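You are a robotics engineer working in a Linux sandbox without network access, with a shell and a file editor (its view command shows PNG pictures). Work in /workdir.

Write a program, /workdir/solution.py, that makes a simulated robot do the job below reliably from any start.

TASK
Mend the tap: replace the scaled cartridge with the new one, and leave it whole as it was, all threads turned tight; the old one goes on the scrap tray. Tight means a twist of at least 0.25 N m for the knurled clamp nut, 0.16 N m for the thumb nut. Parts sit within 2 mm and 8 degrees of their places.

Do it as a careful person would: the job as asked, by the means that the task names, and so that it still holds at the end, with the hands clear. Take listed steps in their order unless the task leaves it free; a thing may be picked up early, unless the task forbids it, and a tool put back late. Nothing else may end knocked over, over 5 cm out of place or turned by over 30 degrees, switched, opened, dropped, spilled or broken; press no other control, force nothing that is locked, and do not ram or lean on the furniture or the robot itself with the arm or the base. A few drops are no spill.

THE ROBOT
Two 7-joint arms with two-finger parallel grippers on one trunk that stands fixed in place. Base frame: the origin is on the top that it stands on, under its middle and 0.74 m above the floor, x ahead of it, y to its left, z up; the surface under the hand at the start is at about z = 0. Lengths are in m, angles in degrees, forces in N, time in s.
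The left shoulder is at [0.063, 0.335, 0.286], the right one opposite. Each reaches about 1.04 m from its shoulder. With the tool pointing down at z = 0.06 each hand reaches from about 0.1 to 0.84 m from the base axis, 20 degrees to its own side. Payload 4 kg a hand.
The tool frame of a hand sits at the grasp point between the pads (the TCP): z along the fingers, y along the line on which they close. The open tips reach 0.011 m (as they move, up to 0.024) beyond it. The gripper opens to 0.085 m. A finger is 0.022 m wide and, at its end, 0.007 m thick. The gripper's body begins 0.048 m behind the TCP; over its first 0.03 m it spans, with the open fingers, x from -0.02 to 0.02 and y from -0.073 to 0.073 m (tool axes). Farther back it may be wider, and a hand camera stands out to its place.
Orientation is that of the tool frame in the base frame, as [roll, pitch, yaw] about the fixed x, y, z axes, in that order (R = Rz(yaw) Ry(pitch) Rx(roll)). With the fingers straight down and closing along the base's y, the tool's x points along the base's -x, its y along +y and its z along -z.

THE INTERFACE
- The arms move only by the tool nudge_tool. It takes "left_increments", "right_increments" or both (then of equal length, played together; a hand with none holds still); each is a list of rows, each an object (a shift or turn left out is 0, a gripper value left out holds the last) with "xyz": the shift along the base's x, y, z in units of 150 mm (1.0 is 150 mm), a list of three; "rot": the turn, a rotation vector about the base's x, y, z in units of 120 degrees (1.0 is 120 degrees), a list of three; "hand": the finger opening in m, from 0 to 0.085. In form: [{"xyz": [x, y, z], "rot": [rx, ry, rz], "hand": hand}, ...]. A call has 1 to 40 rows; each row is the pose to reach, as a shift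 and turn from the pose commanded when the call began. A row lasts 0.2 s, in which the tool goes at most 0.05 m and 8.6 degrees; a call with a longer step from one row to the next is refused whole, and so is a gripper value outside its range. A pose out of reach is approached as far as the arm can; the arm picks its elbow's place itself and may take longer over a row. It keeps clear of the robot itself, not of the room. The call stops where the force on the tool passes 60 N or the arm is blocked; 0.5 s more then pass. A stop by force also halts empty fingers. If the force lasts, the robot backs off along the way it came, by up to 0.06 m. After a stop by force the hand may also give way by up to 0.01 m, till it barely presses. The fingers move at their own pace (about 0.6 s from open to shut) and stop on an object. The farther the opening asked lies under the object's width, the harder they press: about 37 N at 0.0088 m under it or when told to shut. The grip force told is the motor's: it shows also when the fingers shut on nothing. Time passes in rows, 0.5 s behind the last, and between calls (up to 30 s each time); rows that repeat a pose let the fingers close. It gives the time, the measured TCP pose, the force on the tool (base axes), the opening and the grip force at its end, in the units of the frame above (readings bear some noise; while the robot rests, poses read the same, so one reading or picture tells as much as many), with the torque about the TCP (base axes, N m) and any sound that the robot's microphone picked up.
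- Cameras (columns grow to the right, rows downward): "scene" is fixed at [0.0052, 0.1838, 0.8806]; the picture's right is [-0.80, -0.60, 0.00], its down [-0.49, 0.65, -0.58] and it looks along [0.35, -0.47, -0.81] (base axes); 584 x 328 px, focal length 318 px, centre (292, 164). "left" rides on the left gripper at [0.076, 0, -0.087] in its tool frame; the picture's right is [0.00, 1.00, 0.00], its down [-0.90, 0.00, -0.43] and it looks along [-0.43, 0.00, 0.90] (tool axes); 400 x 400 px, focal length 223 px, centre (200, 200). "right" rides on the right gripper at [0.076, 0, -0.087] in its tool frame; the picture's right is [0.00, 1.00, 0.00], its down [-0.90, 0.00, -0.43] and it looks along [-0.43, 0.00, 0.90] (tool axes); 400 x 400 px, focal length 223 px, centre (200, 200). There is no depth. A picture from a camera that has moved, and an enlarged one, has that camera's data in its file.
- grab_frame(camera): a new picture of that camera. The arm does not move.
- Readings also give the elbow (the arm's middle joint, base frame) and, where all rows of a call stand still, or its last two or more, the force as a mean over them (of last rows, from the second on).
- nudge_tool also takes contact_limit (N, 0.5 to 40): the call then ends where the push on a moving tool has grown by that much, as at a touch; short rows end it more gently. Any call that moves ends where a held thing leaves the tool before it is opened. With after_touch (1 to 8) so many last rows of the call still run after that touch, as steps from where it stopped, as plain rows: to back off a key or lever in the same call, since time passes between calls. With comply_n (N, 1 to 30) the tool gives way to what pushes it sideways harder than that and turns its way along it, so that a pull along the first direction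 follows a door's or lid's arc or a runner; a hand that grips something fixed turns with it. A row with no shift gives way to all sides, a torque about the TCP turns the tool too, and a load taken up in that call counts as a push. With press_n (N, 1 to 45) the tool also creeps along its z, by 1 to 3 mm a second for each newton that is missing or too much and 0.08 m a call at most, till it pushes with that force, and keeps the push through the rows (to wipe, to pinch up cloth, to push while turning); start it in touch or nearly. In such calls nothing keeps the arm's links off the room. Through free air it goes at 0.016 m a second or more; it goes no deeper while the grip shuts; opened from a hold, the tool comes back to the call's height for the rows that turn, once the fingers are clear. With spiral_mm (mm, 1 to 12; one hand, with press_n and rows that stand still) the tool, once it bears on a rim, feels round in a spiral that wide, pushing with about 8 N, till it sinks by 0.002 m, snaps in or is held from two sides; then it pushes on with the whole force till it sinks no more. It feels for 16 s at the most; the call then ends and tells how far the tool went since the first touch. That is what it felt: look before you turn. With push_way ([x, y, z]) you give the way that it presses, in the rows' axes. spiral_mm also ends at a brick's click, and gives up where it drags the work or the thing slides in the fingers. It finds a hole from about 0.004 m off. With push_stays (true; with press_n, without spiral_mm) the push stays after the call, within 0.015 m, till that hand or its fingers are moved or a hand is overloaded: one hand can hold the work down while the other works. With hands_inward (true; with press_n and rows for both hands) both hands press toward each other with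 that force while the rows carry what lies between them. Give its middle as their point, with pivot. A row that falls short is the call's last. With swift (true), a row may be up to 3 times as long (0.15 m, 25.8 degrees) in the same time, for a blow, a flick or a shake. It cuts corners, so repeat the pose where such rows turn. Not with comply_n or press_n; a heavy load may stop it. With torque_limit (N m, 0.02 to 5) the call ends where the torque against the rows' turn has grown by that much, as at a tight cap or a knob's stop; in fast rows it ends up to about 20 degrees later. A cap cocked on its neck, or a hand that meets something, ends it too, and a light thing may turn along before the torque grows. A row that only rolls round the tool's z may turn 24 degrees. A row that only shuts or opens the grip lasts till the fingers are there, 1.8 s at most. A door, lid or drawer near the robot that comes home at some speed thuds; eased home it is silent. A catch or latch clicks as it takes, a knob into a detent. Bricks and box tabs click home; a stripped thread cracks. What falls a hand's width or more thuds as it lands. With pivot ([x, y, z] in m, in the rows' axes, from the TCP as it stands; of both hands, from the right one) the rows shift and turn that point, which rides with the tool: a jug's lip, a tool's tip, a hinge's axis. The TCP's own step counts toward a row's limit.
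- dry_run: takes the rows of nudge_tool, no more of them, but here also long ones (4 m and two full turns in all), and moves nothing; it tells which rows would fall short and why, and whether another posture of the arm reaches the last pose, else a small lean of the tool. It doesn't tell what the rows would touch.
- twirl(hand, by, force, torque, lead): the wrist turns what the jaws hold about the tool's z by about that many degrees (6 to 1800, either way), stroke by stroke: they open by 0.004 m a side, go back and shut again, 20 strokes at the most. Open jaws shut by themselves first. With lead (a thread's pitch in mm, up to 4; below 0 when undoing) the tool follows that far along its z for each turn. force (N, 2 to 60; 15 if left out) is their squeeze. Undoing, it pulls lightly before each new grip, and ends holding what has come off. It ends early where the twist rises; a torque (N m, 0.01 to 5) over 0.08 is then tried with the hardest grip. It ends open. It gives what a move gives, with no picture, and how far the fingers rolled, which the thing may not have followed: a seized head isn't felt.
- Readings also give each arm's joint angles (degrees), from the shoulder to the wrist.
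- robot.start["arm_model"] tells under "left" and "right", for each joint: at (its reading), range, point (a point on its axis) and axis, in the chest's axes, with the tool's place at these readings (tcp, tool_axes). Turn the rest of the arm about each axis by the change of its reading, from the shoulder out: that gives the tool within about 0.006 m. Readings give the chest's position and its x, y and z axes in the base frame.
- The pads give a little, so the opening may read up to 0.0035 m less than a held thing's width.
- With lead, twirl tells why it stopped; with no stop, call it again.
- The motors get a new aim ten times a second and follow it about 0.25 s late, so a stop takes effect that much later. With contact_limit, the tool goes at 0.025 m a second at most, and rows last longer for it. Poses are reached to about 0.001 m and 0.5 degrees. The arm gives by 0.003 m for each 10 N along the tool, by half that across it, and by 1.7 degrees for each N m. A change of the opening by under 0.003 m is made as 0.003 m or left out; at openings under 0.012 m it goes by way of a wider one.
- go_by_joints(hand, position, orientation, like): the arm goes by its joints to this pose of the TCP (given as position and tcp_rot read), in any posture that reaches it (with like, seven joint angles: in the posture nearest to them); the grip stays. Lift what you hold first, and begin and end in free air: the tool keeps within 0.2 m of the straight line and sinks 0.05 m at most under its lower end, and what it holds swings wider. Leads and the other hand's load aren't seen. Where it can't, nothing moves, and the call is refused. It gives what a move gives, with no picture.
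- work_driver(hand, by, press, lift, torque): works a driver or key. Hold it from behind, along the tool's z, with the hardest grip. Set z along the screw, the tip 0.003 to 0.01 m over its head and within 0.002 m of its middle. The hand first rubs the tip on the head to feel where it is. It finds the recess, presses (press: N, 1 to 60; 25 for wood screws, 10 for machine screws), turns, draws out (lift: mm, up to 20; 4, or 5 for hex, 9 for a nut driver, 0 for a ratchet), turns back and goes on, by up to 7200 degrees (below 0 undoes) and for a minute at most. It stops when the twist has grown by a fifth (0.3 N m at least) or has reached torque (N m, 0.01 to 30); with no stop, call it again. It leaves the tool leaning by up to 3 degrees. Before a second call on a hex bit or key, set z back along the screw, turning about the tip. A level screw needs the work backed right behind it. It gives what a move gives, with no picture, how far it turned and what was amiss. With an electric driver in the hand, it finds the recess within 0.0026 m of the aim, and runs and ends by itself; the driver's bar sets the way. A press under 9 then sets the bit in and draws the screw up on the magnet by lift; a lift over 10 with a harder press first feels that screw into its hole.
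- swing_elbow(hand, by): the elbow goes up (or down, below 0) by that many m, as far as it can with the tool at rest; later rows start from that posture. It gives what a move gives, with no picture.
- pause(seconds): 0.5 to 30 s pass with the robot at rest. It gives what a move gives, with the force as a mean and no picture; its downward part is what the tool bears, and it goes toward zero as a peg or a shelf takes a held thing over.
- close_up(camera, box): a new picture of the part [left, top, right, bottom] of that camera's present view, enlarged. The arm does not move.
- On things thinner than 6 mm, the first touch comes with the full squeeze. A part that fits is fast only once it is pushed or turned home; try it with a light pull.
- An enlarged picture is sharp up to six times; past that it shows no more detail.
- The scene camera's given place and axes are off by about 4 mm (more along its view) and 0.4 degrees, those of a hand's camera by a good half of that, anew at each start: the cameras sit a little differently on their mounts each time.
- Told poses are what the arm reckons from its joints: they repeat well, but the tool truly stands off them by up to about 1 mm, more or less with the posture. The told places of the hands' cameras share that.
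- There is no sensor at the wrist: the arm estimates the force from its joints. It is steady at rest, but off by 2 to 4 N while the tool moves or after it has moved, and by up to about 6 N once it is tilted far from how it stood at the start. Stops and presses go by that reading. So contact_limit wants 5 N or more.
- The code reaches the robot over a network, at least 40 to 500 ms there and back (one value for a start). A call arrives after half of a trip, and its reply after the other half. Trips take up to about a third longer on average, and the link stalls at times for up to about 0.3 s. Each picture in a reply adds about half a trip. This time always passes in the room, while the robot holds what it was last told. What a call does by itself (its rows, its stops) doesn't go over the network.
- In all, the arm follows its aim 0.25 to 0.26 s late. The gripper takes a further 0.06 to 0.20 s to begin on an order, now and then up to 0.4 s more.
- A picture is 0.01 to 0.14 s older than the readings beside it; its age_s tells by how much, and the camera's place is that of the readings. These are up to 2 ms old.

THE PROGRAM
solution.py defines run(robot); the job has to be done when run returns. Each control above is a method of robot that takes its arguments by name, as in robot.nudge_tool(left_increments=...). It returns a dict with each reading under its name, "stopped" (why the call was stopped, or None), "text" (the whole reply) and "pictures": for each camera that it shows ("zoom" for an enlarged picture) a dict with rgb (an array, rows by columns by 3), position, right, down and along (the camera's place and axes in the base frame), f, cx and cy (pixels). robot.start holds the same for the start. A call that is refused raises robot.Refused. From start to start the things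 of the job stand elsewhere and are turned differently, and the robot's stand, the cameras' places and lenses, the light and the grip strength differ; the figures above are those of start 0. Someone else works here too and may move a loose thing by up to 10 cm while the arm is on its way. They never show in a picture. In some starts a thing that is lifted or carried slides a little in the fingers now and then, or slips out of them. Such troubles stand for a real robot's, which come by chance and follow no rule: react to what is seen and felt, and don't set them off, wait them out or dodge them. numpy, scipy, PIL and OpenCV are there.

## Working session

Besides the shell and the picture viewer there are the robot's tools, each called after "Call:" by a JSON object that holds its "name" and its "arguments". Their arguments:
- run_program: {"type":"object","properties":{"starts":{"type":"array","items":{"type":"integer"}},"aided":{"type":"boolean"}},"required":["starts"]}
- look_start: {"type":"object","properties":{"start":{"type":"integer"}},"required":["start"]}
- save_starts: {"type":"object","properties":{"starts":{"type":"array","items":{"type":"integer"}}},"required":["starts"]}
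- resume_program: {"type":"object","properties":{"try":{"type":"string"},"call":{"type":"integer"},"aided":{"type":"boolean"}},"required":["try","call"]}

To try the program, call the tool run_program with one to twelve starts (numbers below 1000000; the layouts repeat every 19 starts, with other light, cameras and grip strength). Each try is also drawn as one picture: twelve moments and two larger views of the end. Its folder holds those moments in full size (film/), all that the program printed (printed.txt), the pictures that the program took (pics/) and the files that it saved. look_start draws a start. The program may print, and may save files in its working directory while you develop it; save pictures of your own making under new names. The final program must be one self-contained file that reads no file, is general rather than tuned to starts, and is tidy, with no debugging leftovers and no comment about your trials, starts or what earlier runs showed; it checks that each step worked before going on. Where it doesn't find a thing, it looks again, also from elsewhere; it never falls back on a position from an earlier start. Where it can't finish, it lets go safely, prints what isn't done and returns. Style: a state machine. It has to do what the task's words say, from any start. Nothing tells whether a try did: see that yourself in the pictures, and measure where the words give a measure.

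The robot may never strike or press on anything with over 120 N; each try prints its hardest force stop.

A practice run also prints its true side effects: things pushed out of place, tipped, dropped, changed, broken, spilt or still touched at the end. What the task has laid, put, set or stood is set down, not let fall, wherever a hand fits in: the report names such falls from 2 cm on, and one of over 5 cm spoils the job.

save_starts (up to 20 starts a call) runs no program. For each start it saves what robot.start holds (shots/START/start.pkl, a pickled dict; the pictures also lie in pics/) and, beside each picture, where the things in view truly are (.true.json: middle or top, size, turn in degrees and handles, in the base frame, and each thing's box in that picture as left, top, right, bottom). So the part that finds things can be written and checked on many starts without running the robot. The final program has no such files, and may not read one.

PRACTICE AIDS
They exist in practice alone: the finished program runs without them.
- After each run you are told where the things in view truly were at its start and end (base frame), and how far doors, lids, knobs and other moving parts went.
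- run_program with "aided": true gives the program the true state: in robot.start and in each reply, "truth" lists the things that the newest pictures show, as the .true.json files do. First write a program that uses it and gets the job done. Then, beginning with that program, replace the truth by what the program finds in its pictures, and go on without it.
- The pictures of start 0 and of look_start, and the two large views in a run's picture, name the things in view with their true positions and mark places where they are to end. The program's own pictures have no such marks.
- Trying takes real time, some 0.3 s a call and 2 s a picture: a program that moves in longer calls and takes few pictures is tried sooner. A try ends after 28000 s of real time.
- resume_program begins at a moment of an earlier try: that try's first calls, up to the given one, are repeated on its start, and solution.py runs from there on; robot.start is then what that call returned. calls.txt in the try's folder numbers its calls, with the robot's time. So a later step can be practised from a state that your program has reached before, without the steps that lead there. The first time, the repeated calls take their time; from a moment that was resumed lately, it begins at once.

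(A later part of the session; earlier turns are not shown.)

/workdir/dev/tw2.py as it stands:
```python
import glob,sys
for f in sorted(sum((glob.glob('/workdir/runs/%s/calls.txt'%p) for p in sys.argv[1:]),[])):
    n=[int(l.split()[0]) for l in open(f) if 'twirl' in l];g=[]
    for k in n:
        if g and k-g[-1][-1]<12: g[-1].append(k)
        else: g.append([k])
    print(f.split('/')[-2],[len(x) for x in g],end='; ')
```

```bash
cd /workdir && cmp solution.py dev/final2.py && cat > solution.py <<'E'
def run(robot):
    r = robot.start
    hand = min(("left", "right"), key=lambda h: r[h + "_opening"])
    print(hand, r[hand + "_position"], r[hand + "_opening"], r[hand + "_gripper_force"], r[hand + "_moment"])
    for k in range(10):
        rows = [{"rot": [0, 0, -0.35 * i / 120]} for i in (1, 2, 2)]
        r = robot.nudge_tool(**{hand + "_increments": rows})
        print(round(0.7 * (k + 1), 1), r[hand + "_tcp_rot"][2], r[hand + "_moment"], r["stopped"])
E
```

```text
(no output)
```

Call:
{"name": "resume_program", "arguments": {"try": "062_start610", "call": 498}}

```text
start 610: the program ran to its end; ended at 1048 s after 10 calls; force stops 0; side effects: tap thumb nut is still touched; picture: runs/063_start610/film.png
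truly, at the start (base frame, m): new cartridge middle [0.419, 0.3, 0.036], turned -136.0 degrees; tap lever middle [0.304, 0.205, 0.149], turned -135.0 degrees; dome cover middle [0.331, 0.178, 0.12], turned -135.0 degrees; thumb nut middle [0.331, 0.178, 0.159], turned -135.0 degrees; scrap tray middle [0.161, 0.115, 0.014], turned -86.0 degrees; mixer tap leaflet middle [0.499, -0.013, 0.133], turned -136.0 degrees; spare mixer tap middle [0.319, 0.191, 0.058], turned -135.0 degrees; blue spares tray middle [0.434, 0.313, 0.006], turned -136.0 degrees
truly, at the end (base frame, m): new cartridge middle [0.33, 0.179, 0.128], turned -136.0 degrees; tap lever middle [0.305, 0.205, 0.149], turned -136.0 degrees; dome cover middle [0.331, 0.178, 0.12], turned 116.0 degrees; thumb nut middle [0.331, 0.178, 0.159], turned 17.0 degrees; scaled cartridge middle [0.163, 0.115, 0.036], turned 61.0 degrees; scrap tray middle [0.161, 0.115, 0.014], turned -86.0 degrees; spare mixer tap middle [0.319, 0.19, 0.058], turned -135.0 degrees; blue spares tray middle [0.434, 0.313, 0.006], turned -136.0 degrees; mixer tap leaflet middle [0.499, -0.013, 0.133], turned -136.0 degrees
right [0.3309, 0.1781, 0.1807] 0.0247 31.1 [0.11, -0.1, -0.02]
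0.7 142.1 [0.16, -0.12, 0.08] None
1.4 141.4 [0.09, -0.1, 0.14] None
2.1 140.7 [0.16, -0.07, 0.2] None
2.8 140.0 [0.28, -0.08, 0.16] None
3.5 139.3 [0.33, 0.0, 0.18] None
4.2 138.5 [0.24, 0.06, 0.17] None
4.9 138.1 [0.44, -0.06, 0.1] None
5.6 137.3 [0.0, 0.05, 0.07] None
6.3 136.5 [0.12, -0.12, 0.1] None
7.0 135.6 [0.22, -0.16, 0.09] None
```

```bash
cd /workdir && cp dev/final2.py solution.py && md5sum solution.py runs/062_start610/solution.py
```

```text
1c30bab96550f9ccfb193468bc454de9  solution.py
1c30bab96550f9ccfb193468bc454de9  runs/062_start610/solution.py
```

```bash
cd /workdir && cat lg.sh; ls runs/058_start*/ | head -20; grep -rhoi "twirl.*" runs/*/printed.txt runs/*/log*.txt 2>/dev/null | sed -E 's/-?[0-9]+(\.[0-9]+)?/#/g' | cut -c1-200 | sort | uniq -c | sort -rn | head -20; grep -rhi "torque\|N m" runs/*/printed.txt runs/*/log*.txt 2>/dev/null | sed -E 's/-?[0-9]+(\.[0-9]+)?/#/g' | cut -c1-260 | sort | uniq -c | sort -rn | head -20
```

```text
cut -c1-200 /workdir/runs/$1/log.txt | sed 's/stopped in row [0-9]* ([a-z]* hand): the force on the tool changed.*/TOUCH/; s/  */ /g; s/(.contact_limit., 7.0)/feel/; s/ nudge//; s/(.lead., [-0-9.]*) //; s/.fingers rolled.: //' | grep -v '^ *\(File\|~\|state =\|return\|try\)'
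runs/058_start502/:
calls.txt
film
film.png
log.txt
o1.npy
o100.npy
o101.npy
o102.npy
o103.npy
o104.npy
o105.npy
o106.npy
o107.npy
o108.npy
o109.npy
o11.npy
o110.npy
o111.npy
o112.npy
     22 twirl ('by', #) ('lead', #) ('force', #) ('torque', #) [# # #] F [# # #] M# w#   {'fingers rolled': #, 'strokes': #}
     19 twirl ('by', #) ('lead', #) ('force', #) ('torque', #) [# # #] F [ # #  #] M# w#   {'fingers rolled': #, 'strokes': #}
     17 twirl ('by', #) ('lead', #) ('force', #) ('torque', #) [# # #] F [#  # #] M# w#   {'fingers rolled': #, 'strokes': #}
     15 twirl ('by', #) ('lead', #) ('force', #) ('torque', #) [# # #] F [# #  #] M# w#  the twist at the wrist rose to the torque asked for {'fingers rolled': #, 'strokes': #}
     15 twirl ('by', #) ('lead', #) ('force', #) ('torque', #) [# # #] F [# #  #] M# w#   {'fingers rolled': #, 'strokes': #}
     14 twirl ('by', #) ('lead', #) ('force', #) ('torque', #) [# # #] F [# # #] M# w#  the twist at the wrist rose to the torque asked for {'fingers rolled': #, 'strokes': #}
     13 twirl ('by', #) ('lead', #) ('force', #) ('torque', #) [# # #] F [#  #  #] M# w#   {'fingers rolled': #, 'strokes': #}
     12 twirl ('by', #) ('lead', #) ('force', #) ('torque', #) [ # #  #] F [# # #] M# w#   {'fingers rolled': #, 'strokes': #}
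     11 twirl ('by', #) ('lead', #) ('force', #) ('torque', #) [# # #] F [#  #  #] M# w#  the twist at the wrist rose to the torque asked for {'fingers rolled': #, 'strokes': #}
     11 twirl ('by', #) ('lead', #) ('force', #) ('torque', #) [# # #] F [ # # #] M# w#  the twist at the wrist rose to the torque asked for {'fingers rolled': #, 'strokes': #}
     11 twirl ('by', #) ('lead', #) ('force', #) ('torque', #) [ # #  #] F [# # #] M# w#  the twist at the wrist rose to the torque asked for {'fingers rolled': #, 'strokes': #}
     11 twirl ('by', #) ('lead', #) ('force', #) ('torque', #) [ # #  #] F [ #  # #] M# w#   {'fingers rolled': #, 'strokes': #}
      9 twirl ('by', #) ('lead', #) ('force', #) ('torque', #) [# # #] F [ # # #] M# w#   {'fingers rolled': #, 'strokes': #}
      8 twirl ('by', #) ('lead', #) ('force', #) ('torque', #) [# # #] F [#  # #] M# w#  the twist at the wrist rose to the torque asked for {'fingers rolled': #, 'strokes': #}
      8 twirl ('by', #) ('lead', #) ('force', #) ('torque', #) [# # #] F [ #  # #] M# w#  {'fingers rolled': #, 'strokes': #}
      8 twirl ('by', #) ('lead', #) ('force', #) ('torque', #) [ # #  #] F [# #  #] M# w#   {'fingers rolled': #, 'strokes': #}
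      8 twirl ('by', #) ('lead', #) ('force', #) ('torque', #) [ # #  #] F [#  # #] M# w#   {'fingers rolled': #, 'strokes': #}
      7 twirl ('by', #) ('lead', #) ('force', #) ('torque', #) [# # #] F [# # #] M# w#  {'fingers rolled': #, 'strokes': #}
      7 twirl ('by', #) ('lead', #) ('force', #) ('torque', #) [# # #] F [# #  #] M# w#  {'fingers rolled': #, 'strokes': #}
      7 twirl ('by', #) ('lead', #) ('force', #) ('torque', #) [# # #] F [ #  # #] M# w#  the twist at the wrist rose to the torque asked for {'fingers rolled': #, 'strokes': #}
     78   ## l nudge ('torque_limit', #) [# # #] F [# # #] M# w#   
     78   ## l nudge ('torque_limit', #) [ # #  #] F [# # #] M# w#   
     47   ## l nudge ('torque_limit', #) [ # #  #] F [ #  # #] M# w#   
     43   ## l nudge ('torque_limit', #) [# # #] F [ #  # #] M# w#   
     34   ## l nudge ('torque_limit', #) [# # #] F [#  #  #] M# w#   
     31   ## l nudge ('torque_limit', #) [ # #  #] F [# # #] M# w#  
     29   ## r nudge ('torque_limit', #) [# # #] F [# # #] M# w#   
     28   ## l nudge ('torque_limit', #) [# # #] F [# # #] M# w#  
     27   ## r nudge ('torque_limit', #) [# # #] F [#  #  #] M# w#   
     26   ## r nudge ('torque_limit', #) [# # #] F [ # #  #] M# w#   
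     25   ## l nudge ('torque_limit', #) [ # #  #] F [ # # #] M# w#   
     23   ## r nudge ('torque_limit', #) [# # #] F [# #  #] M# w#   
     23   ## l nudge ('torque_limit', #) [# # #] F [# #  #] M# w#   
     23   ## l nudge ('torque_limit', #) [ # #  #] F [#  #  #] M# w#   
     21   ## r nudge ('torque_limit', #) [# # #] F [#  # #] M# w#   
     21   ## r nudge ('torque_limit', #) [# # #] F [ # # #] M# w#   
     21   ## l nudge ('torque_limit', #) [ # #  #] F [ # #  #] M# w#   
     20   ## l nudge ('torque_limit', #) [# # #] F [ # #  #] M# w#   
     20   ## l nudge ('torque_limit', #) [ # #  #] F [# #  #] M# w#   
     19   ## l nudge ('torque_limit', #) [ # #  #] F [#  # #] M# w#   
```

```bash
cd /workdir && sed -n 283,349p solution.py; sed -n 777,797p solution.py; sed -n 1525,1544p solution.py; python dev/tw2.py '05[45]_*'
```

```text
               + turned((16.3, 102), (16.3, 114.5), (15.7, 116), bore=((12.8, 114.8), (13.6, 116)))
               + rings((23.4, 102), (15.7, 116), (13.6, 116), (12.8, 114.8))).without(block(10, 18, 3.7, 95, 120))
              + sum((lines((16, y, 102), (16, y, 115), (13, y, 116)) for y in (-3.45, 3.45)), Shape()))
BOARD_SHAPE = (block(-75, 105, 67.5, 0, 30) + oblong(-73.7, 103, 65.7, 29.7, 2.5)
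               + painted("wood", oblong(-65, 95, 56, 30.5, 4))
               + block(-24, 24, 24, 29, 91) + block(0, 118, 15, 50, 92))
WHOLE_TAP_SHAPE = BOARD_SHAPE + (HANDLE + rings((18, 14), (11, 27))).moved(pose(UP * 0.138))
SCRAP_TRAY_SHAPE, SPARES_TRAY_SHAPE = tray("red", 130, 100, 28, 3), tray("blue", 160, 110, 11, 0)
LEAFLET_SHAPE = (block(-305, 0, 210, -120, 0) + oblong(-303, -3, 210, 0, 4)
                 + oblong(-102, -33, 44, 0, 2).moved(pose((0, 0.159, 0)))).moved(pose(turn=(0, 62, 0)))


@dataclass(eq=False)
class Part:
    """A part of the tap and how it is handled."""

    name: str
    shape: Shape
    seat: float  # height of its underside when it is home
    height: float
    width: float  # between the fingers
    grip: tuple  # the lowest place on it that the finger tips may reach
    leans: tuple = (0, 90, 180)  # the turns about its y at which it rests on a flat top, the upright one first
    ride: float = 0.0  # how far above its seat it rests until it is screwed or pressed home
    keyed: bool = False
    push_fit: bool = False
    pitch: float = 0.0  # of its thread, in mm
    torque: float = 0.0  # to tighten it, in N m
    spare: float = 0.016  # how much wider than the part the fingers open

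    @property
    def opening(self):
        return self.width + self.spare

    def middle(self, place):
        return apply(place, (self.grip[0], 0, self.height / 2))

    def levels(self, place):
        return apply(place, self.shape.points)[:, 2]

    def laid(self, frame, spot):
        """The part turned like this frame, resting with its middle over a spot."""
        return shifted(frame, spot - np.r_[self.middle(frame)[:2], self.levels(frame).min()])

    def lies(self, spot, step, leans=None):
        """Every way in which it can rest over a spot, flat or else at these leans, in steps of so much yaw."""
        frames = [pose(turn=(0, lean, 0)) for lean in leans or self.leans]
        return [self.laid(each, spot) for frame in frames
                for each in yawed(frame, range(0, 360, step) if self.keyed or 0 < round(lean_of(frame)) < 180 else [0])]


THUMB_NUT = Part("thumb nut", THUMB_NUT_SHAPE, 0.152, 0.014, 0.024, (0, 0, 0.0025), ride=0.003, pitch=0.8, torque=0.26)
LEVER = Part("lever", LEVER_SHAPE, 0.138, 0.014, 0.018, (0.033, 0, 0.0035), (10, 183.5), keyed=True)
HUB = Part("lever's hub", HUB_SHAPE, LEVER.seat, LEVER.height, 0.0388, (0, 0, 0))
DOME = Part("dome cover", DOME_SHAPE, 0.102, 0.0355, 0.0476, (0, 0, 0.011), ride=0.002, push_fit=True)
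CLAMP_NUT = Part("clamp nut", CLAMP_NUT_SHAPE, 0.108, 0.025, 0.040, (0, 0, 0.004), ride=0.005, pitch=1.5, torque=0.38)
OLD_CARTRIDGE, NEW_CARTRIDGE = (
    Part(name, shape, 0.096, 0.064, 0.025, (0, 0, 0.022), (0, 90), keyed=True, push_fit=True)
    for name, shape in (("scaled cartridge", OLD_CARTRIDGE_SHAPE), ("new cartridge", NEW_CARTRIDGE_SHAPE)))
COVERS = [CLAMP_NUT, DOME, LEVER, THUMB_NUT]
MENDED = [NEW_CARTRIDGE] + COVERS
HANDLE_MIDDLE, HANDLE_END, HUB_LEANS = (0.06, 0, 0.012), (0.075, 0, 0.0153), (0, 30, 60)
SPINDLE_TOP, COLLAR_TOP = 0.160, 0.116


# ---------------------------------------------------------------- pictures

    def read(self, reply):
        position, angles, self.opening, force, self.joints, elbow = (
            reply[f"{self.name}_{key}"]
            for key in ("position", "tcp_rot", "opening", "contact_force", "joint angles", "elbow"))
        self.tool = pose(position, Rotation.from_euler("xyz", angles, degrees=True).as_rotvec(degrees=True))
        self.force = np.array(force)
        by_joints = bearing(self.wrist(self.tool) - elbow) - self.roll_sign * self.joints[6]
        self.azimuth = by_joints + wrap(azimuth_of(self.tool) - by_joints)

    def call(self, control, **arguments):
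        """Use a control of the robot; gives why it stopped early, if it did."""
        reply = getattr(self.robot, control)(**arguments)
        self.read(reply)
        stopped = reply["stopped"] or ""
        if self.least_opening and self.opening < self.least_opening:
            self.least_opening = None
            raise Trouble("it slipped out of the fingers")
        return stopped

    # ---- reach

    def reach_for(self, part, place, tool):
        """Bring the open fingers down round a part."""
        self.vain_grasps.append(tool)
        self.travel(shifted(tool, UP * lift_to_clear(part, place, tool)), part.opening, within=0.6 * MM)
        if self.arm.feel(tool, step=4 * MM) and self.arm.miss(tool) > 3.5 * MM:
            raise Trouble("the hand met something on its way down")

    def close_on(self, part):
        self.arm.set_fingers(0.0)
        if abs(self.arm.opening - part.width) > 4 * MM:
            raise Trouble("the fingers did not close on it")
        self.arm.least_opening = part.width - 6 * MM
        self.vain_grasps = []

    def comes_along(self):
        """Pull lightly on what the fingers grip; tells whether it follows."""
        before = self.arm.force[2]
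        resisted = self.arm.feel(shifted(self.arm.tool, UP * 0.01), step=0.8 * MM)
        return not resisted and self.arm.force[2] > min(before, 0) - 8

054_start412 [3, 3]; 054_start413 [3, 3]; 054_start414 [2, 3]; 054_start415 [2, 3]; 054_start416 [3, 3]; 054_start417 [3, 3]; 054_start418 [3, 4]; 054_start419 [2, 4]; 054_start420 [2, 3]; 054_start421 [3, 3]; 054_start422 [3, 4]; 054_start423 [4, 3]; 055_start123456 [3, 4]; 055_start424 [2, 4]; 055_start425 [2, 3]; 055_start426 [3, 3]; 055_start427 [2, 3]; 055_start428 [2, 3]; 055_start429 [2, 3]; 055_start430 [3, 4]; 055_start5018 [3, 3]; 055_start654321 [3, 3]; 055_start70131 []; 055_start999001 [3, 3]; 
```

Call:
{"name": "run_program", "arguments": {"starts": [612,613,614,615,616,617,618]}}

```text
start 612: the program ran to its end; ended at 947 s after 493 calls; force stops 0; side effects: none; picture: runs/064_start612/film.png
truly, at the start (base frame, m): new cartridge middle [0.237, 0.369, 0.036], turned -90.0 degrees; tap lever middle [0.22, 0.21, 0.149], turned -90.0 degrees; dome cover middle [0.258, 0.21, 0.12], turned -90.0 degrees; thumb nut middle [0.258, 0.21, 0.159], turned -90.0 degrees; scrap tray middle [0.182, 0.01, 0.014], turned -161.0 degrees; mixer tap leaflet middle [0.563, 0.219, 0.133], turned -84.0 degrees; spare mixer tap middle [0.24, 0.21, 0.058], turned -90.0 degrees; yellow whale t-shirt middle [0.554, -0.197, 0.033], its own corners (two of the hem, then the upper outer ends) [[0.642, -0.162, 0.013], [0.56, -0.157, 0.002], [0.477, -0.129, 0.004], [0.589, -0.289, 0.001]], the middle of its top edge [0.473, -0.235, 0.006], 21% lying open; folded blue t-shirt middle [0.544, 0.594, 0.03], turned 91.0 degrees; blue spares tray middle [0.238, 0.389, 0.006], turned -90.0 degrees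; folded grey t-shirt middle [0.548, 0.601, 0.01], turned 89.0 degrees
truly, at the end (base frame, m): new cartridge middle [0.256, 0.21, 0.128], turned -90.0 degrees; tap lever middle [0.221, 0.21, 0.149], turned -90.0 degrees; dome cover middle [0.258, 0.21, 0.12], turned 168.0 degrees; thumb nut middle [0.258, 0.21, 0.159], turned 171.0 degrees; scaled cartridge middle [0.183, 0.013, 0.036], turned 150.0 degrees; scrap tray middle [0.182, 0.01, 0.014], turned -161.0 degrees; blue spares tray middle [0.238, 0.389, 0.006], turned -90.0 degrees
The tap is mended.

start 613: the program ran to its end; ended at 1080 s after 529 calls; force stops 0; side effects: none; picture: runs/064_start613/film.png
truly, at the start (base frame, m): new cartridge middle [0.218, 0.07, 0.036], turned -90.0 degrees; tap lever middle [0.22, -0.09, 0.149], turned -90.0 degrees; dome cover middle [0.258, -0.09, 0.12], turned -90.0 degrees; thumb nut middle [0.258, -0.09, 0.159], turned -90.0 degrees; scrap tray middle [0.257, -0.253, 0.014], turned -152.0 degrees; mixer tap leaflet middle [0.505, -0.158, 0.133], turned -91.0 degrees; yellow whale t-shirt middle [0.554, -0.497, 0.033], its own corners (two of the hem, then the upper outer ends) [[0.642, -0.462, 0.013], [0.56, -0.457, 0.002], [0.477, -0.429, 0.004], [0.589, -0.589, 0.001]], the middle of its top edge [0.473, -0.535, 0.006], 21% lying open; folded blue t-shirt middle [0.544, 0.294, 0.03], turned 91.0 degrees; folded grey t-shirt middle [0.548, 0.301, 0.01], turned 89.0 degrees; spare mixer tap middle [0.24, -0.09, 0.058], turned -90.0 degrees
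truly, at the end (base frame, m): tap lever middle [0.227, -0.084, 0.149], turned -92.0 degrees; dome cover middle [0.264, -0.086, 0.12], turned -49.0 degrees; thumb nut middle [0.264, -0.086, 0.159], turned 167.0 degrees; scaled cartridge middle [0.258, -0.254, 0.036], turned 45.0 degrees; scrap tray middle [0.257, -0.253, 0.014], turned -152.0 degrees
set_on (clamp nut): it does not go on
The tap is mended.

start 614: the program ran to its end; ended at 1117 s after 504 calls; force stops 0; side effects: none; picture: runs/064_start614/film.png
truly, at the start (base frame, m): new cartridge middle [0.244, -0.027, 0.036], turned -96.0 degrees; tap lever middle [0.22, -0.19, 0.149], turned -90.0 degrees; dome cover middle [0.258, -0.19, 0.12], turned -90.0 degrees; thumb nut middle [0.258, -0.19, 0.159], turned -90.0 degrees; scrap tray middle [0.213, -0.444, 0.014], turned 9.0 degrees; mixer tap leaflet middle [0.502, -0.239, 0.133], turned -81.0 degrees; folded blue t-shirt middle [0.544, 0.194, 0.03], turned 91.0 degrees; folded grey t-shirt middle [0.548, 0.201, 0.01], turned 89.0 degrees; blue spares tray middle [0.248, -0.007, 0.006], turned -96.0 degrees
truly, at the end (base frame, m): tap lever middle [0.223, -0.187, 0.149], turned -89.0 degrees; scaled cartridge middle [0.214, -0.442, 0.036], turned -138.0 degrees; scrap tray middle [0.213, -0.445, 0.014], turned 9.0 degrees
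The tap is mended.

start 615: the program ran to its end; ended at 1058 s after 502 calls; force stops 0; side effects: none; picture: runs/064_start615/film.png
truly, at the start (base frame, m): new cartridge middle [0.232, 0.368, 0.036], turned -98.0 degrees; tap lever middle [0.22, 0.21, 0.149], turned -90.0 degrees; dome cover middle [0.258, 0.21, 0.12], turned -90.0 degrees; thumb nut middle [0.258, 0.21, 0.159], turned -90.0 degrees; scrap tray middle [0.187, -0.004, 0.014], turned 171.0 degrees; mixer tap leaflet middle [0.565, 0.18, 0.133], turned -87.0 degrees; folded blue t-shirt middle [0.544, 0.594, 0.03], turned 91.0 degrees; blue spares tray middle [0.237, 0.388, 0.006], turned -98.0 degrees; folded grey t-shirt middle [0.548, 0.601, 0.01], turned 89.0 degrees; spare mixer tap middle [0.24, 0.21, 0.058], turned -90.0 degrees; yellow whale t-shirt middle [0.554, -0.197, 0.033], its own corners (two of the hem, then the upper outer ends) [[0.642, -0.162, 0.013], [0.56, -0.157, 0.002], [0.477, -0.129, 0.004], [0.589, -0.289, 0.001]], the middle of its top edge [0.473, -0.235, 0.006], 21% lying open
truly, at the end (base frame, m): new cartridge middle [0.257, 0.21, 0.128], turned -91.0 degrees; tap lever middle [0.221, 0.211, 0.149], turned -91.0 degrees; dome cover middle [0.259, 0.21, 0.12], turned 172.0 degrees; thumb nut middle [0.259, 0.21, 0.159], turned 169.0 degrees; scaled cartridge middle [0.188, -0.003, 0.036], turned 129.0 degrees; scrap tray middle [0.187, -0.004, 0.014], turned 171.0 degrees; blue spares tray middle [0.237, 0.388, 0.006], turned -98.0 degrees
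The tap is mended.

start 616: the program ran to its end; ended at 1001 s after 489 calls; force stops 0; side effects: none; picture: runs/064_start616/film.png
truly, at the start (base frame, m): new cartridge middle [0.183, 0.017, 0.036], turned -92.0 degrees; tap lever middle [0.171, -0.14, 0.149], turned -90.0 degrees; dome cover middle [0.208, -0.14, 0.12], turned -90.0 degrees; thumb nut middle [0.208, -0.14, 0.159], turned -90.0 degrees; scrap tray middle [0.193, -0.36, 0.014], turned 72.0 degrees; mixer tap leaflet middle [0.491, -0.192, 0.133], turned -96.0 degrees; yellow whale t-shirt middle [0.504, -0.547, 0.033], its own corners (two of the hem, then the upper outer ends) [[0.593, -0.512, 0.013], [0.51, -0.507, 0.002], [0.427, -0.479, 0.004], [0.54, -0.639, 0.001]], the middle of its top edge [0.423, -0.585, 0.006], 21% lying open; folded blue t-shirt middle [0.494, 0.244, 0.03], turned 91.0 degrees; folded grey t-shirt middle [0.498, 0.252, 0.01], turned 89.0 degrees; spare mixer tap middle [0.191, -0.14, 0.058], turned -90.0 degrees
truly, at the end (base frame, m): tap lever middle [0.172, -0.138, 0.149], turned -92.0 degrees; dome cover middle [0.209, -0.139, 0.12], turned 87.0 degrees; thumb nut middle [0.209, -0.139, 0.159], turned 167.0 degrees; scaled cartridge middle [0.201, -0.338, 0.036], turned 45.0 degrees; scrap tray middle [0.193, -0.36, 0.014], turned 72.0 degrees
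The tap is mended.

start 617: the program ran to its end; ended at 980 s after 510 calls; force stops 0; side effects: none; picture: runs/064_start617/film.png
truly, at the start (base frame, m): new cartridge middle [0.247, 0.058, 0.036], turned -87.0 degrees; tap lever middle [0.22, -0.09, 0.149], turned -90.0 degrees; dome cover middle [0.258, -0.09, 0.12], turned -90.0 degrees; thumb nut middle [0.258, -0.09, 0.159], turned -90.0 degrees; scrap tray middle [0.199, -0.277, 0.014], turned 126.0 degrees; mixer tap leaflet middle [0.564, -0.096, 0.133], turned -91.0 degrees; yellow whale t-shirt middle [0.554, -0.497, 0.033], its own corners (two of the hem, then the upper outer ends) [[0.642, -0.462, 0.013], [0.56, -0.457, 0.002], [0.477, -0.429, 0.004], [0.589, -0.589, 0.001]], the middle of its top edge [0.473, -0.535, 0.006], 21% lying open; folded blue t-shirt middle [0.544, 0.294, 0.03], turned 91.0 degrees; folded grey t-shirt middle [0.548, 0.301, 0.01], turned 89.0 degrees; blue spares tray middle [0.247, 0.078, 0.006], turned -87.0 degrees; spare mixer tap middle [0.24, -0.09, 0.058], turned -90.0 degrees
truly, at the end (base frame, m): tap lever middle [0.221, -0.089, 0.149], turned -91.0 degrees; dome cover middle [0.259, -0.089, 0.12], turned 123.0 degrees; thumb nut middle [0.259, -0.089, 0.159], turned 64.0 degrees; scaled cartridge middle [0.2, -0.277, 0.036], turned 118.0 degrees; scrap tray middle [0.199, -0.277, 0.014], turned 126.0 degrees
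The tap is mended.

start 618: the program ran to its end; ended at 1648 s after 609 calls; force stops 0; side effects: none; picture: runs/064_start618/film.png
truly, at the start (base frame, m): new cartridge middle [0.221, 0.058, 0.036], turned -89.0 degrees; tap lever middle [0.22, -0.09, 0.149], turned -90.0 degrees; dome cover middle [0.258, -0.09, 0.12], turned -90.0 degrees; thumb nut middle [0.258, -0.09, 0.159], turned -90.0 degrees; scrap tray middle [0.261, -0.284, 0.014], turned -87.0 degrees; mixer tap leaflet middle [0.511, -0.103, 0.133], turned -81.0 degrees; yellow whale t-shirt middle [0.554, -0.497, 0.033], its own corners (two of the hem, then the upper outer ends) [[0.642, -0.462, 0.013], [0.56, -0.457, 0.002], [0.477, -0.429, 0.004], [0.589, -0.589, 0.001]], the middle of its top edge [0.473, -0.535, 0.006], 21% lying open; spare mixer tap middle [0.24, -0.09, 0.058], turned -90.0 degrees; blue spares tray middle [0.222, 0.078, 0.006], turned -89.0 degrees; folded blue t-shirt middle [0.544, 0.294, 0.03], turned 91.0 degrees
truly, at the end (base frame, m): tap lever middle [0.222, -0.088, 0.149], turned -94.0 degrees; dome cover middle [0.259, -0.09, 0.12], turned 94.0 degrees; thumb nut middle [0.259, -0.09, 0.159], turned 43.0 degrees; scaled cartridge middle [0.262, -0.287, 0.036], turned 103.0 degrees; scrap tray middle [0.261, -0.284, 0.014], turned -87.0 degrees
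fasten (clamp nut): it does not get tight
The tap is mended.
```

```bash
cd /workdir && python dev/tw2.py '064_*'; echo; python - <<'E'
import glob,os
L=[l.split() for l in open('runs/064_start618/calls.txt') if l.split()[0].isdigit()]
prev=0;out=[]
for n,t,_,name,*r in L:
    t=float(t)
    if int(n)>=325 and name!='dry_run': out.append(f"{n}:{name[:1] if name=='nudge_tool' else name.upper()[:5]}{t-prev:.1f}")
    prev=t
print(' '.join(out))
fs=sorted(glob.glob('runs/064_start618/pics/*.png'),key=lambda f:int(os.path.basename(f).split('_')[0]))
print([os.path.basename(f)[:-4] for f in fs if int(os.path.basename(f).split('_')[0])>300])
E
sed -n 1622,1682p solution.py
```

```text
064_start612 [3, 3]; 064_start613 [4, 3]; 064_start614 [3, 3]; 064_start615 [2, 4]; 064_start616 [3, 3]; 064_start617 [3, 3]; 064_start618 [8, 4, 3]; 
326:n1.4 327:n1.0 328:n1.0 329:n2.8 330:n1.9 331:n1.5 334:n7.3 335:GRAB_0.3 336:CLOSE0.7 337:CLOSE0.8 340:n1.8 341:n1.1 342:n1.0 343:n1.1 344:n6.8 345:n1.3 346:n1.4 348:n2.5 349:n1.1 350:n2.8 351:TWIRL37.4 352:n5.4 353:n1.1 354:n1.2 355:TWIRL37.4 356:n5.4 357:TWIRL37.4 358:n5.4 359:n1.1 360:n1.1 361:TWIRL37.3 362:n5.5 363:TWIRL37.4 364:n5.5 365:n1.1 366:n1.2 367:TWIRL37.4 368:n5.4 369:n1.0 370:n1.1 371:TWIRL37.4 372:n5.5 373:n1.0 374:TWIRL37.3 375:n5.4 376:n1.1 377:n3.8 379:n3.8 380:CLOSE0.4 382:n5.7 383:CLOSE0.3 385:n2.8 386:CLOSE0.3 388:n1.9 389:CLOSE0.4 391:n3.6 392:GRAB_0.5 393:CLOSE0.5 395:n3.6 396:GRAB_0.3 398:n2.4 399:GRAB_0.3 401:n2.4 402:GRAB_0.4 404:n3.1 405:GRAB_0.3 406:CLOSE0.6 408:n3.0 409:CLOSE0.3 411:n4.9 412:CLOSE0.4 415:n3.1 416:n1.1 417:n3.0 418:n1.1 419:n1.7 420:n3.4 421:n2.8 422:n1.4 425:n5.7 426:GRAB_0.3 427:CLOSE0.6 428:CLOSE0.8 431:n1.9 432:n1.1 433:n1.0 434:n1.0 435:n6.6 436:n1.2 437:n1.5 439:n3.2 440:GRAB_0.3 441:CLOSE0.7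 443:n3.8 444:n2.9 445:TWIRL37.3 446:n5.4 447:TWIRL37.3 448:n5.5 449:n1.0 450:n1.0 451:TWIRL29.9 452:n4.2 453:n1.0 454:n1.1 455:n1.4 456:n9.8 457:n1.3 458:TWIRL12.3 459:n1.3 460:n2.0 461:n1.6 462:n1.3 463:n1.7 465:n1.9 466:CLOSE0.3 468:n4.8 469:CLOSE0.4 473:n4.8 474:CLOSE0.3 478:n1.5 479:n1.1 480:n3.1 481:n1.9 482:n1.5 485:n6.0 486:GRAB_0.3 487:CLOSE0.7 488:CLOSE1.1 491:n2.2 492:n1.0 493:n1.0 494:n1.1 495:n5.0 496:n1.8 497:n12.0 498:n1.8 499:n1.9 500:n1.5 502:n1.9 503:n4.0 504:n2.4 505:n2.3 506:n1.4 507:n1.2 509:n2.6 510:CLOSE0.3 512:n4.8 513:CLOSE0.4 517:n3.8 518:CLOSE0.3 522:n1.6 523:n1.1 524:n1.0 525:n2.8 526:n1.5 527:n1.5 530:n4.9 531:GRAB_0.3 532:CLOSE0.6 533:CLOSE1.1 536:n1.6 537:n1.2 538:n1.0 539:n1.0 540:n3.4 541:n3.5 542:n1.2 543:n1.5 545:n2.3 546:CLOSE0.3 548:n4.8 549:CLOSE0.3 553:n5.0 554:CLOSE0.3 558:n1.9 559:n0.9 560:n1.1 561:n2.5 562:n1.1 563:n1.5 566:n5.2 567:GRAB_0.4 568:CLOSE0.7 569:CLOSE1.0 572:n1.8 573:n1.0 574:n2.4 575:n9.3 576:n1.3 577:n1.5 579:n2.6 580:n1.1 581:n2.3 582:TWIRL37.0 583:n5.5 584:TWIRL36.8 585:n5.5 586:n1.2 587:n1.1 588:TWIRL31.3 589:n4.3 590:n1.2 591:n8.8 592:n1.2 593:n1.6 595:n1.8 596:CLOSE0.3 598:n4.9 599:CLOSE0.3 601:n2.8 602:GRAB_0.4 604:n2.3 605:CLOSE0.4 607:n6.4 609:n4.2
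['307_zoom', '312_left', '313_zoom', '323_zoom', '328_zoom', '342_left', '343_zoom', '344_zoom', '358_zoom', '362_zoom', '367_zoom', '380_left', '381_zoom', '382_zoom', '433_zoom', '436_zoom', '439_zoom', '442_zoom', '445_left', '446_zoom', '449_left', '452_left', '455_left', '458_left', '459_zoom', '462_zoom', '465_zoom', '480_left', '481_zoom', '482_zoom', '494_left', '495_zoom', '522_zoom', '525_zoom', '530_zoom', '543_left', '544_zoom', '545_zoom', '567_zoom', '570_zoom', '575_zoom', '589_left', '590_zoom', '591_zoom', '604_zoom', '607_zoom', '612_zoom', '625_left', '626_zoom', '627_zoom', '656_zoom', '659_zoom', '662_left', '665_zoom']
    def run(self):
        state = self.find_tap
        while state:
            step = state.__name__, self.part
            self.visits[step] += state != self.recover
            if self.failures[step] >= MOST_FAILURES or self.visits[step] > MOST_VISITS:
                state = self.give_up
            try:
                if state not in (self.recover, self.give_up) and not self.held:
                    self.arm.untangle()
                state = state()
            except self.troubles as trouble:
                print(f"{step[0]}{f' ({self.part.name})' if self.part else ''}: {trouble}")
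                self.failures[step] += 1
                state = self.recover

    def failed(self, state):
        return self.failures[state.__name__, self.part]

    def choose(self, state, part=None):
        self.part = part
        return state

    def next_state(self):
        """The state that the bench, as it is now, calls for."""
        bench, stack = self.bench, self.bench.stack
        if bench.tap is None:
            return self.choose(self.find_tap)
        if not bench.charted:
            return self.choose(self.chart)
        set_down = OLD_CARTRIDGE not in self.fallen or self.visits["fetch", OLD_CARTRIDGE] > 3
        wanted = first(MENDED[len(stack):]) if set_down and bench.in_scrap_tray(OLD_CARTRIDGE) else OLD_CARTRIDGE
        if self.held:
            ready = self.held is wanted and wanted in MENDED and not self.regrip
            return self.choose(self.set_on if ready else self.put_down, self.held)
        if self.unchecked:
            return self.choose(self.review, self.unchecked.pop())
        if bench.missing:
            return self.choose(self.search, first(bench.missing))
        if wanted is OLD_CARTRIDGE and (litter := first(bench.litter())):
            return self.choose(self.fetch, litter)
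        if OLD_CARTRIDGE in stack or self.askew is not None:
            stray = first(part for part in COVERS
                          if part in bench.places and self.in_helpers_way(bench.places[part][:3, 3]))
            if stray and self.failures["take_off", stack[-1]] > self.visits["fetch", stray]:
                return self.choose(self.fetch, stray)
            return self.choose(self.take_off, stack[-1])
        if self.loose:
            return self.choose(self.fasten, stack[-1])
        return self.choose(self.fetch if wanted else self.inspect, wanted)

    def lose(self, part, last):
        """Note that a part is not known to be where it was."""
        self.bench.missing[part] = part.middle(last)
        self.bench.places.pop(part, None)
        if part in self.bench.stack:
            self.bench.stack.remove(part)
            self.askew, self.loose = None, False

    # ---- getting to know the bench
```

```bash
cd /workdir && python - <<'E'
from PIL import Image, ImageDraw
import glob,os
def pics(r): return sorted(glob.glob(f'runs/064_start{r}/pics/*.png'),key=lambda f:int(os.path.basename(f).split('_')[0]))
fs=[f'runs/064_start618/pics/{n}_zoom.png' for n in (462,465,522,525)]+[pics(618)[-3],pics(613)[-3],pics(614)[-4],pics(614)[-3]]
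W=Image.new('RGB',(1440,720))
for i,f in enumerate(fs):
    im=Image.open(f).convert('RGB').resize((360,360)); ImageDraw.Draw(im).text((4,4),f[14:17]+' '+os.path.basename(f),fill=(0,0,255))
    W.paste(im,((i%4)*360,(i//4)*360))
W.save('v/a.png')
E
md5sum solution.py runs/064_start618/solution.py; grep -n "truth\|open(\|np.save\|imwrite\|pickle" solution.py
```

```text
1c30bab96550f9ccfb193468bc454de9  solution.py
1c30bab96550f9ccfb193468bc454de9  runs/064_start618/solution.py
```

View /workdir/v/a.png

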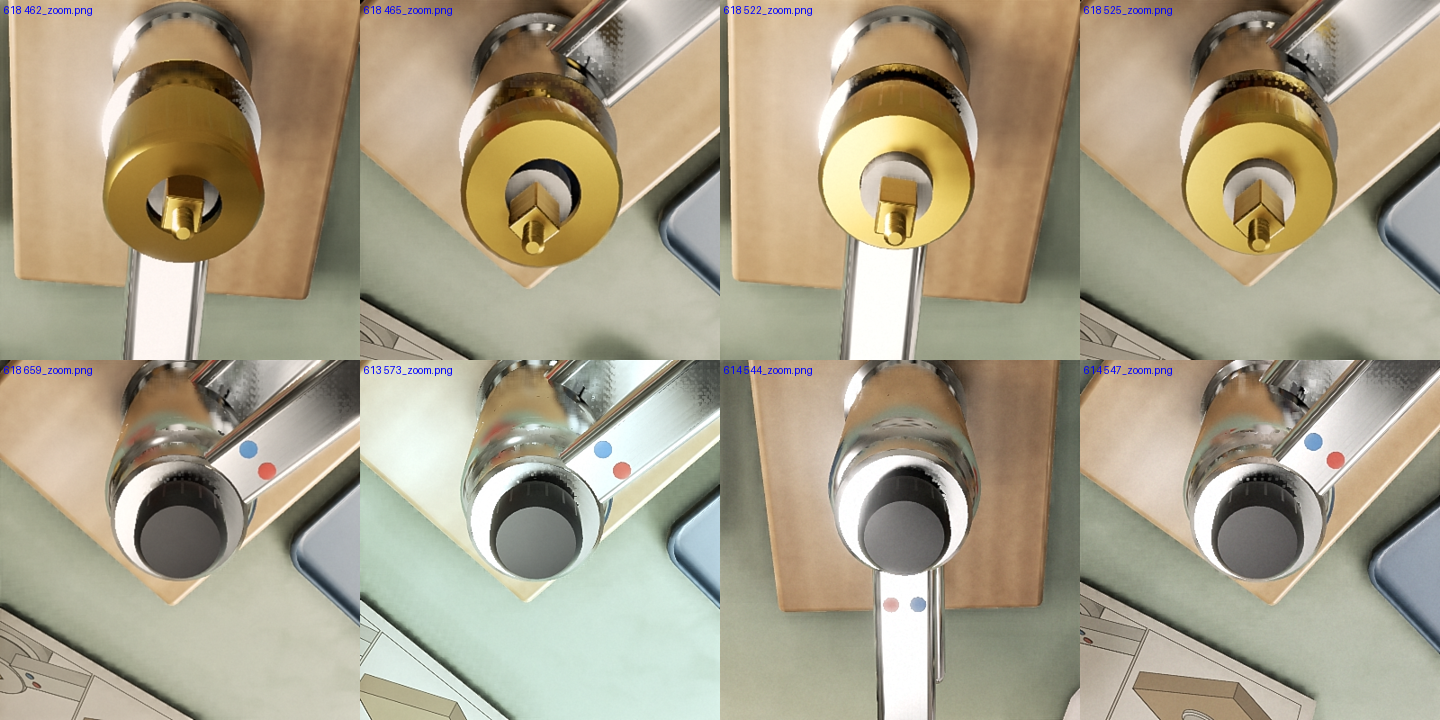

